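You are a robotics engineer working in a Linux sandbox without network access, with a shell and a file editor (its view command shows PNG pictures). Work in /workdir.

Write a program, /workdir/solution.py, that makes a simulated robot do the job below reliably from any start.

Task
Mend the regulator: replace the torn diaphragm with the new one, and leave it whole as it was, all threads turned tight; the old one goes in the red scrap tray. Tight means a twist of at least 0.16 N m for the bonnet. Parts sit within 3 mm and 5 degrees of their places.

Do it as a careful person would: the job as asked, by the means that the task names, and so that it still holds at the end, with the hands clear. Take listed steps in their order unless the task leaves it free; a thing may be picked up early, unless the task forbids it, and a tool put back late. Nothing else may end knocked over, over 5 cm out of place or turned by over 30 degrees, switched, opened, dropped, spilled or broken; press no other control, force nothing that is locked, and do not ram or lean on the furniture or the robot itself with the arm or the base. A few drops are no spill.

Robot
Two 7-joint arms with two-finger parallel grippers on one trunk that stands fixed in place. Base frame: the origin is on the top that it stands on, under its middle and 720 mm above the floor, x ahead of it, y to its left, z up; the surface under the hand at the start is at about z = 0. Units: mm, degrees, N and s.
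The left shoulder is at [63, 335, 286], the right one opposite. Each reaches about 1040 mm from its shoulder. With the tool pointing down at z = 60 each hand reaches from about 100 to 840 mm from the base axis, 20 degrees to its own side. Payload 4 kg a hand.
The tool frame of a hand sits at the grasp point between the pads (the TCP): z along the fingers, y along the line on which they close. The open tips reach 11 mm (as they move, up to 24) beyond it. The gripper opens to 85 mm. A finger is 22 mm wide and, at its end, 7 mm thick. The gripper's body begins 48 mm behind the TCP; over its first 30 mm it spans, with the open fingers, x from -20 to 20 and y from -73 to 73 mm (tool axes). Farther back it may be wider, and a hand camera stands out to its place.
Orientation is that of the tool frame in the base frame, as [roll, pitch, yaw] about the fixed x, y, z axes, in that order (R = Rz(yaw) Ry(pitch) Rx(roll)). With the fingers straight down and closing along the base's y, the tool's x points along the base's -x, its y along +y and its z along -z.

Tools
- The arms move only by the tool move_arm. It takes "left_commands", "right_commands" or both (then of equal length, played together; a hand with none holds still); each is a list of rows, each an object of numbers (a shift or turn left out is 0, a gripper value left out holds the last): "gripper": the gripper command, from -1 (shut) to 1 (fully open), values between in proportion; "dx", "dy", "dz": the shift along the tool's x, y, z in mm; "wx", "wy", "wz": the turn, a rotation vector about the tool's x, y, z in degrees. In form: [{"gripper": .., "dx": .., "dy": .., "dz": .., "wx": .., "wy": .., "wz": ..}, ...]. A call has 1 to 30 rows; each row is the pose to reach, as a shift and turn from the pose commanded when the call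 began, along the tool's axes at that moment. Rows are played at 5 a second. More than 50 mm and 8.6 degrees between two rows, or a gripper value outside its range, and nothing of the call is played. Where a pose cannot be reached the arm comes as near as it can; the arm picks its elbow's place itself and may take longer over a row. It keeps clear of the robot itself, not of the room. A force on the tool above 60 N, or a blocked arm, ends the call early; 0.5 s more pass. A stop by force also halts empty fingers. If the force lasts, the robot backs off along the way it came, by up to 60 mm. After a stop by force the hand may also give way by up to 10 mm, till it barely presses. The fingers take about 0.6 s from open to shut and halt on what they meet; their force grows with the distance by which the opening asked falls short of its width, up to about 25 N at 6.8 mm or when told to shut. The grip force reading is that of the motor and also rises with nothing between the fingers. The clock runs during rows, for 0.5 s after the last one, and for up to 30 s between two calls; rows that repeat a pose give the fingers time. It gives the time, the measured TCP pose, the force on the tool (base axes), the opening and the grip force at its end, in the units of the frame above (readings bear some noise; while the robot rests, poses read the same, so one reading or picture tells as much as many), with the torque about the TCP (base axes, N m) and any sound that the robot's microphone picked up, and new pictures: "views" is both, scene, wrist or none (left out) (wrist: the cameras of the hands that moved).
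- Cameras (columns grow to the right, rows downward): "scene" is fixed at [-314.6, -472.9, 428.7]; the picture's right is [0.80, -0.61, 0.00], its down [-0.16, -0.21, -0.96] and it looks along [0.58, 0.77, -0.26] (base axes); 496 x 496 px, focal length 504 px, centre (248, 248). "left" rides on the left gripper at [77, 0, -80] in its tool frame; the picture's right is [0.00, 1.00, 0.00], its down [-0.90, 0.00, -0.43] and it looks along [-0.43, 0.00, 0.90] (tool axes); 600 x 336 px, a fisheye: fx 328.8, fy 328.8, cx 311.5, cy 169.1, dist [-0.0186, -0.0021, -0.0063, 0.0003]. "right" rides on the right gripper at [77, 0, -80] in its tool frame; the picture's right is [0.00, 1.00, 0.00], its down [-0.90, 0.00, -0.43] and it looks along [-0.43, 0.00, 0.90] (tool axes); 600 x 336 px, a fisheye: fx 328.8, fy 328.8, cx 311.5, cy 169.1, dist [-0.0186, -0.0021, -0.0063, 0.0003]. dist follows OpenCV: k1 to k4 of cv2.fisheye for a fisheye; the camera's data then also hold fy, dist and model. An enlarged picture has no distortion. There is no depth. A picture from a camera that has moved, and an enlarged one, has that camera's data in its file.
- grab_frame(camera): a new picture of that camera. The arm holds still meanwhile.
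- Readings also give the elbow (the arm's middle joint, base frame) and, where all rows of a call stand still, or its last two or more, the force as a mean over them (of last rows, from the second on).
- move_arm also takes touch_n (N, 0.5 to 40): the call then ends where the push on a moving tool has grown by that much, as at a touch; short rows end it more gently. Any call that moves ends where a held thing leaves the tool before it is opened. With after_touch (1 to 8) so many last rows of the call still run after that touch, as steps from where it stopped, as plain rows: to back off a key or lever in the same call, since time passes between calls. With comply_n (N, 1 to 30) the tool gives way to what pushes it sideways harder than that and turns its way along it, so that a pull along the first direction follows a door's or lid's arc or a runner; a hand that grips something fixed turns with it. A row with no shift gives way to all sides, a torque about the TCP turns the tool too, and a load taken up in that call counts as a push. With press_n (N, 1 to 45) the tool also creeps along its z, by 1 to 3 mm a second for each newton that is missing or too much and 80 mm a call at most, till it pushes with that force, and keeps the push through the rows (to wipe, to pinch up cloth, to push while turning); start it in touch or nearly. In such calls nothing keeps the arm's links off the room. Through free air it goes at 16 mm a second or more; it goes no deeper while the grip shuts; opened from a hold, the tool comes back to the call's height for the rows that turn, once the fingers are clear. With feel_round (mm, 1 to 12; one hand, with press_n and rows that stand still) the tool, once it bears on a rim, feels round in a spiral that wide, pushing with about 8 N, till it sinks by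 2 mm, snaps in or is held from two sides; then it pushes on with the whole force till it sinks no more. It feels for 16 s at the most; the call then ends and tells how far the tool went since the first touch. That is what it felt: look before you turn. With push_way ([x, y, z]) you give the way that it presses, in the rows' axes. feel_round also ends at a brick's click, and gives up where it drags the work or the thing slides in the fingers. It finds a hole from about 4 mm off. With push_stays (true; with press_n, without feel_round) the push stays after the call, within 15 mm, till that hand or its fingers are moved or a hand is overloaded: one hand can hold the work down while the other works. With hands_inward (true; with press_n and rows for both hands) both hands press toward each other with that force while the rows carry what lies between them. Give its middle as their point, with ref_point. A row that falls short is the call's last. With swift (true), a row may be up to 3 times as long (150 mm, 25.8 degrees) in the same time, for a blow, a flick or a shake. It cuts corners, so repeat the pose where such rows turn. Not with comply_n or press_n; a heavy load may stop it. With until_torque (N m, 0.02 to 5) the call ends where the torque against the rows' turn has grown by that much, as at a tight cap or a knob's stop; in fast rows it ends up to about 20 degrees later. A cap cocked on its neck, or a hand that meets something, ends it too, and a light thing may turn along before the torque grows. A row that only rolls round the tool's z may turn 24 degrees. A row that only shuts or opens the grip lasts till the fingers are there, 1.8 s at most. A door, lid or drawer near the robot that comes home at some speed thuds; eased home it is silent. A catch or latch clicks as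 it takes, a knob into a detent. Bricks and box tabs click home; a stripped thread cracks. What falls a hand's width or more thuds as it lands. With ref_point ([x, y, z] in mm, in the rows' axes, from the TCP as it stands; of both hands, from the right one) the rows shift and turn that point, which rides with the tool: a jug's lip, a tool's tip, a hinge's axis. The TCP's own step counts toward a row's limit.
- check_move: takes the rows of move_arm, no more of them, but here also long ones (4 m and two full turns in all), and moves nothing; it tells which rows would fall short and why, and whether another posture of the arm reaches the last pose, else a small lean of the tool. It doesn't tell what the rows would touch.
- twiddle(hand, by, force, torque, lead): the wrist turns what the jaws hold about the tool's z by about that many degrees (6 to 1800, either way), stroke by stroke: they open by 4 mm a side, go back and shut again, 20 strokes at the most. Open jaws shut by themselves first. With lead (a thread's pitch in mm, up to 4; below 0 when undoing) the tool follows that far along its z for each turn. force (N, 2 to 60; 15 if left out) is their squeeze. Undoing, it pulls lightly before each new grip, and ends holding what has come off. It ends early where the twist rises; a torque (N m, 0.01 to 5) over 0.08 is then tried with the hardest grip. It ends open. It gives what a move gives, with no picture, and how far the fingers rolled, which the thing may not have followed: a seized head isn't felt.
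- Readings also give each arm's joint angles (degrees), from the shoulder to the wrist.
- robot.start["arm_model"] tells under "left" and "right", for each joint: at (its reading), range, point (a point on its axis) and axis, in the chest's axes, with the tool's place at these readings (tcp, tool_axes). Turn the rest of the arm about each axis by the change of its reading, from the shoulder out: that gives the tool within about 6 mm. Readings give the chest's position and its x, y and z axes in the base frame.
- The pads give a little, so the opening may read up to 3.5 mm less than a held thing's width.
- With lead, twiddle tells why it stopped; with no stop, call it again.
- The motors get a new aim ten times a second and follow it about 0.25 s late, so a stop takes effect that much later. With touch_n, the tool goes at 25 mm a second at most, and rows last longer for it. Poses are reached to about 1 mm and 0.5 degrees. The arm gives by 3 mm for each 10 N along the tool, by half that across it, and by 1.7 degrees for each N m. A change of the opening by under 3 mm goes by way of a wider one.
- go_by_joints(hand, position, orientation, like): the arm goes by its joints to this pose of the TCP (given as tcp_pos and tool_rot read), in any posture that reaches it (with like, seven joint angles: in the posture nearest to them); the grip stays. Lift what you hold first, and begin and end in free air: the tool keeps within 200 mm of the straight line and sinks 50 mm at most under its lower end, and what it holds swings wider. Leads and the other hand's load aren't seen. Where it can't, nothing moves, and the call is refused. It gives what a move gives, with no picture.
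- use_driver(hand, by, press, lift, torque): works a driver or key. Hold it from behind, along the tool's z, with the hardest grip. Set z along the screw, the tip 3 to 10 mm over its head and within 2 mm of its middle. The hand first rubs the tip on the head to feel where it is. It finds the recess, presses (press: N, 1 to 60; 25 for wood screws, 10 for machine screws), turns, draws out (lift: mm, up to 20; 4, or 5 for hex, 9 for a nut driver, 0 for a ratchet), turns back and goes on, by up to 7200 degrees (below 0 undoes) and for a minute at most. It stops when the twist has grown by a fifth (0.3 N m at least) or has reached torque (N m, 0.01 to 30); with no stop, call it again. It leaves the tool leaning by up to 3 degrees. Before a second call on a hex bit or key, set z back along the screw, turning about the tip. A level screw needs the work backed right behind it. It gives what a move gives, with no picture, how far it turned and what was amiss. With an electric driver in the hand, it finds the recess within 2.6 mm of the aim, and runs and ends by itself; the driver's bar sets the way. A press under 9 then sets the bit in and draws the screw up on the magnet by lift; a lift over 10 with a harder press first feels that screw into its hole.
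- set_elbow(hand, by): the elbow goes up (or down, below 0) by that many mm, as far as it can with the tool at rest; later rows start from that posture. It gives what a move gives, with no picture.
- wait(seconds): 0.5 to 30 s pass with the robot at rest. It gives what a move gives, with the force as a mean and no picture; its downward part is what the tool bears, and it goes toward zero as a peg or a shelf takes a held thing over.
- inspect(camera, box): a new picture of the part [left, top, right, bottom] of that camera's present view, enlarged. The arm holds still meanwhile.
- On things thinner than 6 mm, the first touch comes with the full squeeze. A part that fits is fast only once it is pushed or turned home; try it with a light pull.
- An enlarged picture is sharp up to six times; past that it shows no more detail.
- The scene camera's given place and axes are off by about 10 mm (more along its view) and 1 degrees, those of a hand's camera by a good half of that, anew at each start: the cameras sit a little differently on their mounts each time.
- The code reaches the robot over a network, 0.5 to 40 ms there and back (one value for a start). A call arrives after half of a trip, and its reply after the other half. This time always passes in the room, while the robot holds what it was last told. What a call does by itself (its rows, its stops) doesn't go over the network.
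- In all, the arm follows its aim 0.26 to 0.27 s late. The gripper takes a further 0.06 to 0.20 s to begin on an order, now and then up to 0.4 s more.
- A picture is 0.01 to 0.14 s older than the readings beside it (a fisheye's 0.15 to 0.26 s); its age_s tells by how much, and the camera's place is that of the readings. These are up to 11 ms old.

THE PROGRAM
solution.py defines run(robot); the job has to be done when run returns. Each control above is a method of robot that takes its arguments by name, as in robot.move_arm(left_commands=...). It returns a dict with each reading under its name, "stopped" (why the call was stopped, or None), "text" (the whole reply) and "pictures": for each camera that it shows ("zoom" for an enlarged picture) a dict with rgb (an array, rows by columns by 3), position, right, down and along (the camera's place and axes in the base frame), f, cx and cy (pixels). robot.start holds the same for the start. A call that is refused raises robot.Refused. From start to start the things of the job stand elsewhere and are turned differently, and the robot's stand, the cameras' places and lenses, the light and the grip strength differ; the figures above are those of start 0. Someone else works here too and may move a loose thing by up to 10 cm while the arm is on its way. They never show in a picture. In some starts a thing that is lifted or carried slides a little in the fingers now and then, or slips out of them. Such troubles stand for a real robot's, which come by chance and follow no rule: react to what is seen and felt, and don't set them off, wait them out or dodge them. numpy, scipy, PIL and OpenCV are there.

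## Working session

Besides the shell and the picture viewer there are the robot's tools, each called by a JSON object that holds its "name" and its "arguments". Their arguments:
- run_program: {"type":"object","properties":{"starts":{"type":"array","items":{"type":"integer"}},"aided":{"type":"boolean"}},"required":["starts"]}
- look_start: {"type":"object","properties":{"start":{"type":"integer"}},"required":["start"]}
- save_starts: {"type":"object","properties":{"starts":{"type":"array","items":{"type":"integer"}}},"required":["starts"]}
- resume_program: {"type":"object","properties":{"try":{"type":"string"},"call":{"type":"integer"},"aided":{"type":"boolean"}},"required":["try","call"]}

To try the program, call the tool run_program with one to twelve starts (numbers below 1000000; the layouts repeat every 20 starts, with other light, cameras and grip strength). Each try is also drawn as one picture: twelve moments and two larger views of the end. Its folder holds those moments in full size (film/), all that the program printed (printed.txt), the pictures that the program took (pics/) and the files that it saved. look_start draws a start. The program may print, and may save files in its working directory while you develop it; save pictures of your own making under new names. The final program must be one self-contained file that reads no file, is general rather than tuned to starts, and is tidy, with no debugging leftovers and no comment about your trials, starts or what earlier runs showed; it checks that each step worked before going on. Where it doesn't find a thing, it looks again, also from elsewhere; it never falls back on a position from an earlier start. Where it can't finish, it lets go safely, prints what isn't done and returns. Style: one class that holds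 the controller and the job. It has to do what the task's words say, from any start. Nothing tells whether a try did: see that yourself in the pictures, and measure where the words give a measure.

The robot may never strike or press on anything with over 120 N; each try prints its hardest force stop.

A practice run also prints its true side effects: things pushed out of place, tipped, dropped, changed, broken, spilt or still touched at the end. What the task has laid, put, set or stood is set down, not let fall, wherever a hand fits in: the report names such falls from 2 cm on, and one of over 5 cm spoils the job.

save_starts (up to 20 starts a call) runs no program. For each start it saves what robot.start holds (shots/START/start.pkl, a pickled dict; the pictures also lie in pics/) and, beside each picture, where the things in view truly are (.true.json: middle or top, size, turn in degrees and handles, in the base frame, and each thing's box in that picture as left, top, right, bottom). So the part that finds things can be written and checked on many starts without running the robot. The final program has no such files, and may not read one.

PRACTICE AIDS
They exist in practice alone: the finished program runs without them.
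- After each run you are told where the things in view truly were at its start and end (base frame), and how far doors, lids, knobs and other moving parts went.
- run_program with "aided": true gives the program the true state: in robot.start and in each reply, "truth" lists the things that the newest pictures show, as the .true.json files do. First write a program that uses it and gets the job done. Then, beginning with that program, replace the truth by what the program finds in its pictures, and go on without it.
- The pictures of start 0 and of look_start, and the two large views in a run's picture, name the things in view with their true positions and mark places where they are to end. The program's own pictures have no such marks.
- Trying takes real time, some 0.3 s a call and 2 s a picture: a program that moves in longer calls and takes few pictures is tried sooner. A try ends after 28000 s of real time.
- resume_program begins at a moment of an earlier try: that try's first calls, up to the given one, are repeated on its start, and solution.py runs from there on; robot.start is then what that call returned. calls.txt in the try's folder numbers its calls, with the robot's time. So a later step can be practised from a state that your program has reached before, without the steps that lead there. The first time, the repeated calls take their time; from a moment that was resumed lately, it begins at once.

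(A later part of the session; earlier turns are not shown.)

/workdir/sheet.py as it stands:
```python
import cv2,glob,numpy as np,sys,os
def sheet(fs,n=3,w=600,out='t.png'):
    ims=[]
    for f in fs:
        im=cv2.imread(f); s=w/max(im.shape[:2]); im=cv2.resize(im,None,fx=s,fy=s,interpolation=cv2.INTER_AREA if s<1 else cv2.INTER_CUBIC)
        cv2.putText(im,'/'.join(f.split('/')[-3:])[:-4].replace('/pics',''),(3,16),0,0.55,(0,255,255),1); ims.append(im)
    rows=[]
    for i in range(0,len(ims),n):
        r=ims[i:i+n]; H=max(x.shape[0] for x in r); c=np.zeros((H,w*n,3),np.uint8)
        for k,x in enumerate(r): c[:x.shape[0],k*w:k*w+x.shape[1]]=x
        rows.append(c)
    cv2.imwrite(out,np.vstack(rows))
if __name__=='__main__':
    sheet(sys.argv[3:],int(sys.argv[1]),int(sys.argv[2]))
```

View /workdir/t.png

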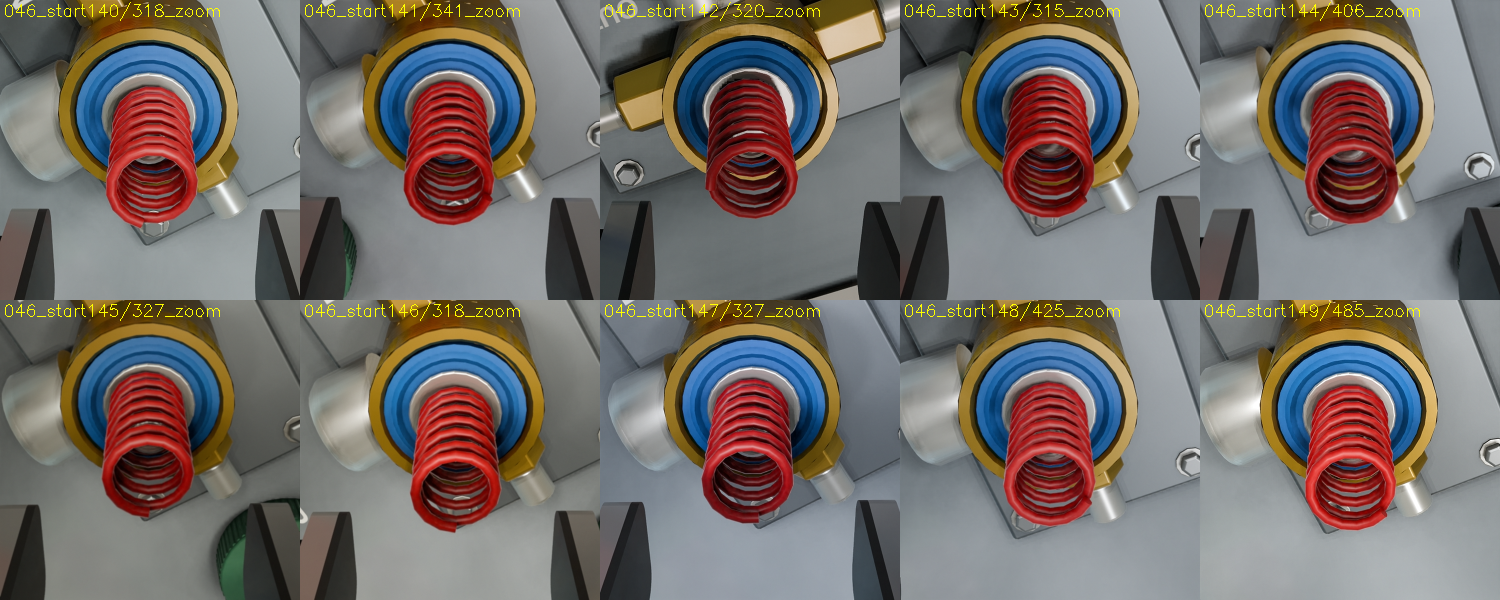

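View /workdir/t2.png

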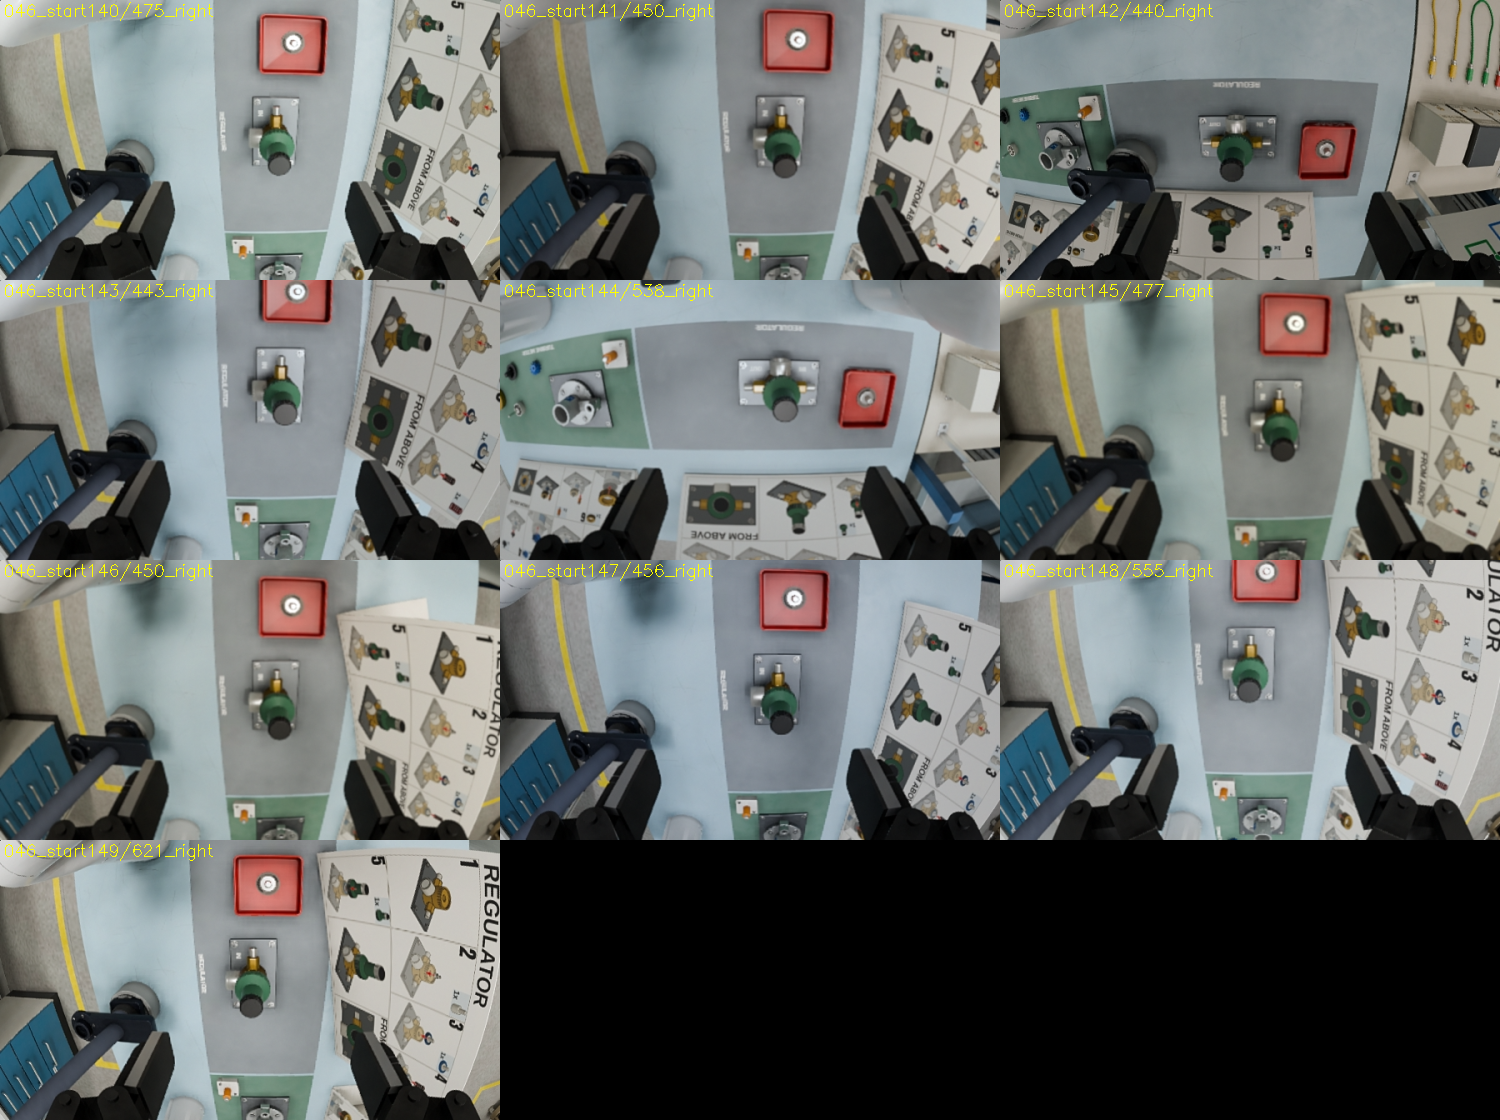

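View /workdir/runs/046_start149/film.png

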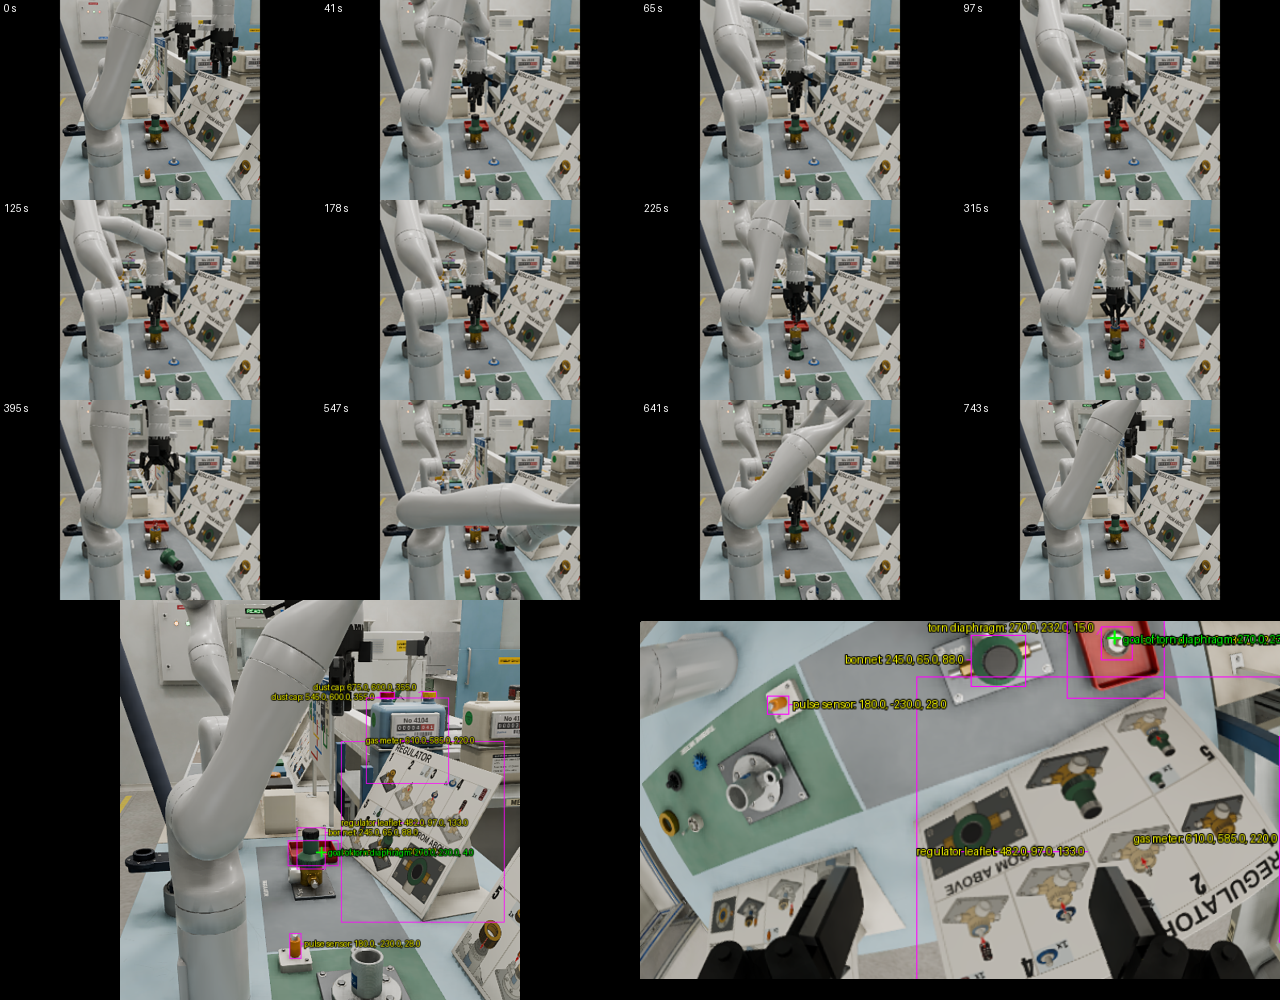

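```bash
cd /workdir && ls runs/046_start144/pics | grep png | tr '\n' ' '; python3 - <<'E'
import glob,sys
from sheet import sheet
fs=sorted(glob.glob('runs/046_start144/pics/*.png'),key=lambda f:int(f.split('/')[-1].split('_')[0]))
fs=[f for f in fs if 215<int(f.split('/')[-1].split('_')[0])<350]
sheet(fs,6,250,'t.png')
E
```

```text
000_left.png 000_right.png 000_scene.png 007_right.png 010_right.png 015_right.png 018_right.png 023_zoom.png 028_zoom.png 032_zoom.png 037_zoom.png 041_zoom.png 045_zoom.png 051_zoom.png 056_zoom.png 060_zoom.png 152_zoom.png 158_zoom.png 161_zoom.png 165_zoom.png 171_zoom.png 179_zoom.png 182_zoom.png 184_zoom.png 189_zoom.png 192_zoom.png 196_zoom.png 202_zoom.png 207_right.png 214_zoom.png 217_zoom.png 233_zoom.png 238_right.png 246_zoom.png 253_zoom.png 258_zoom.png 262_zoom.png 267_right.png 270_right.png 274_right.png 279_zoom.png 283_zoom.png 291_zoom.png 333_zoom.png 337_zoom.png 339_zoom.png 343_zoom.png 350_zoom.png 353_zoom.png 363_zoom.png 370_zoom.png 378_zoom.png 380_zoom.png 383_zoom.png 386_zoom.png 389_zoom.png 406_zoom.png 413_zoom.png 423_zoom.png 425_zoom.png 428_zoom.png 431_zoom.png 435_zoom.png 446_zoom.png 528_zoom.png 530_zoom.png 535_right.png 538_right.png 543_right.png 546_right.png 549_right.png 
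```

View /workdir/t.png

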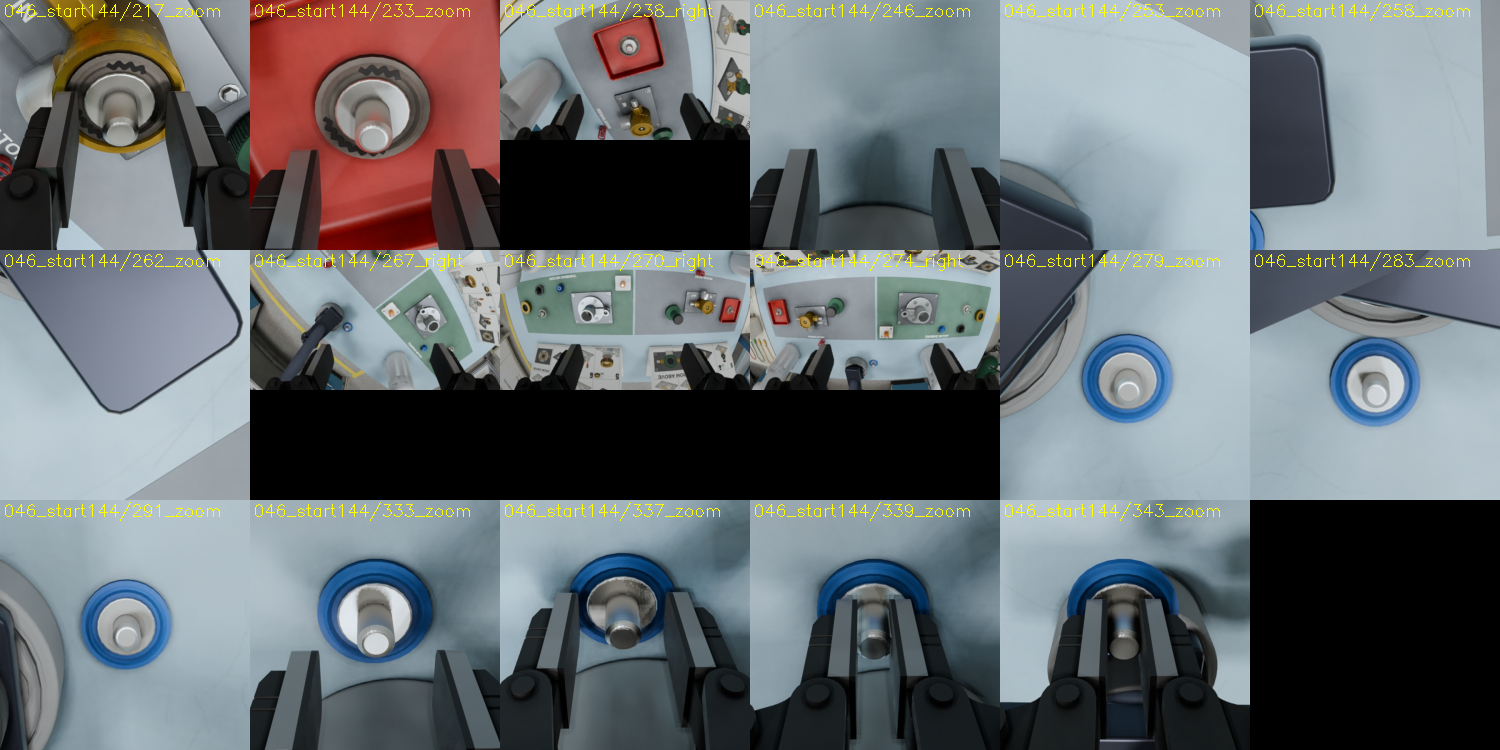

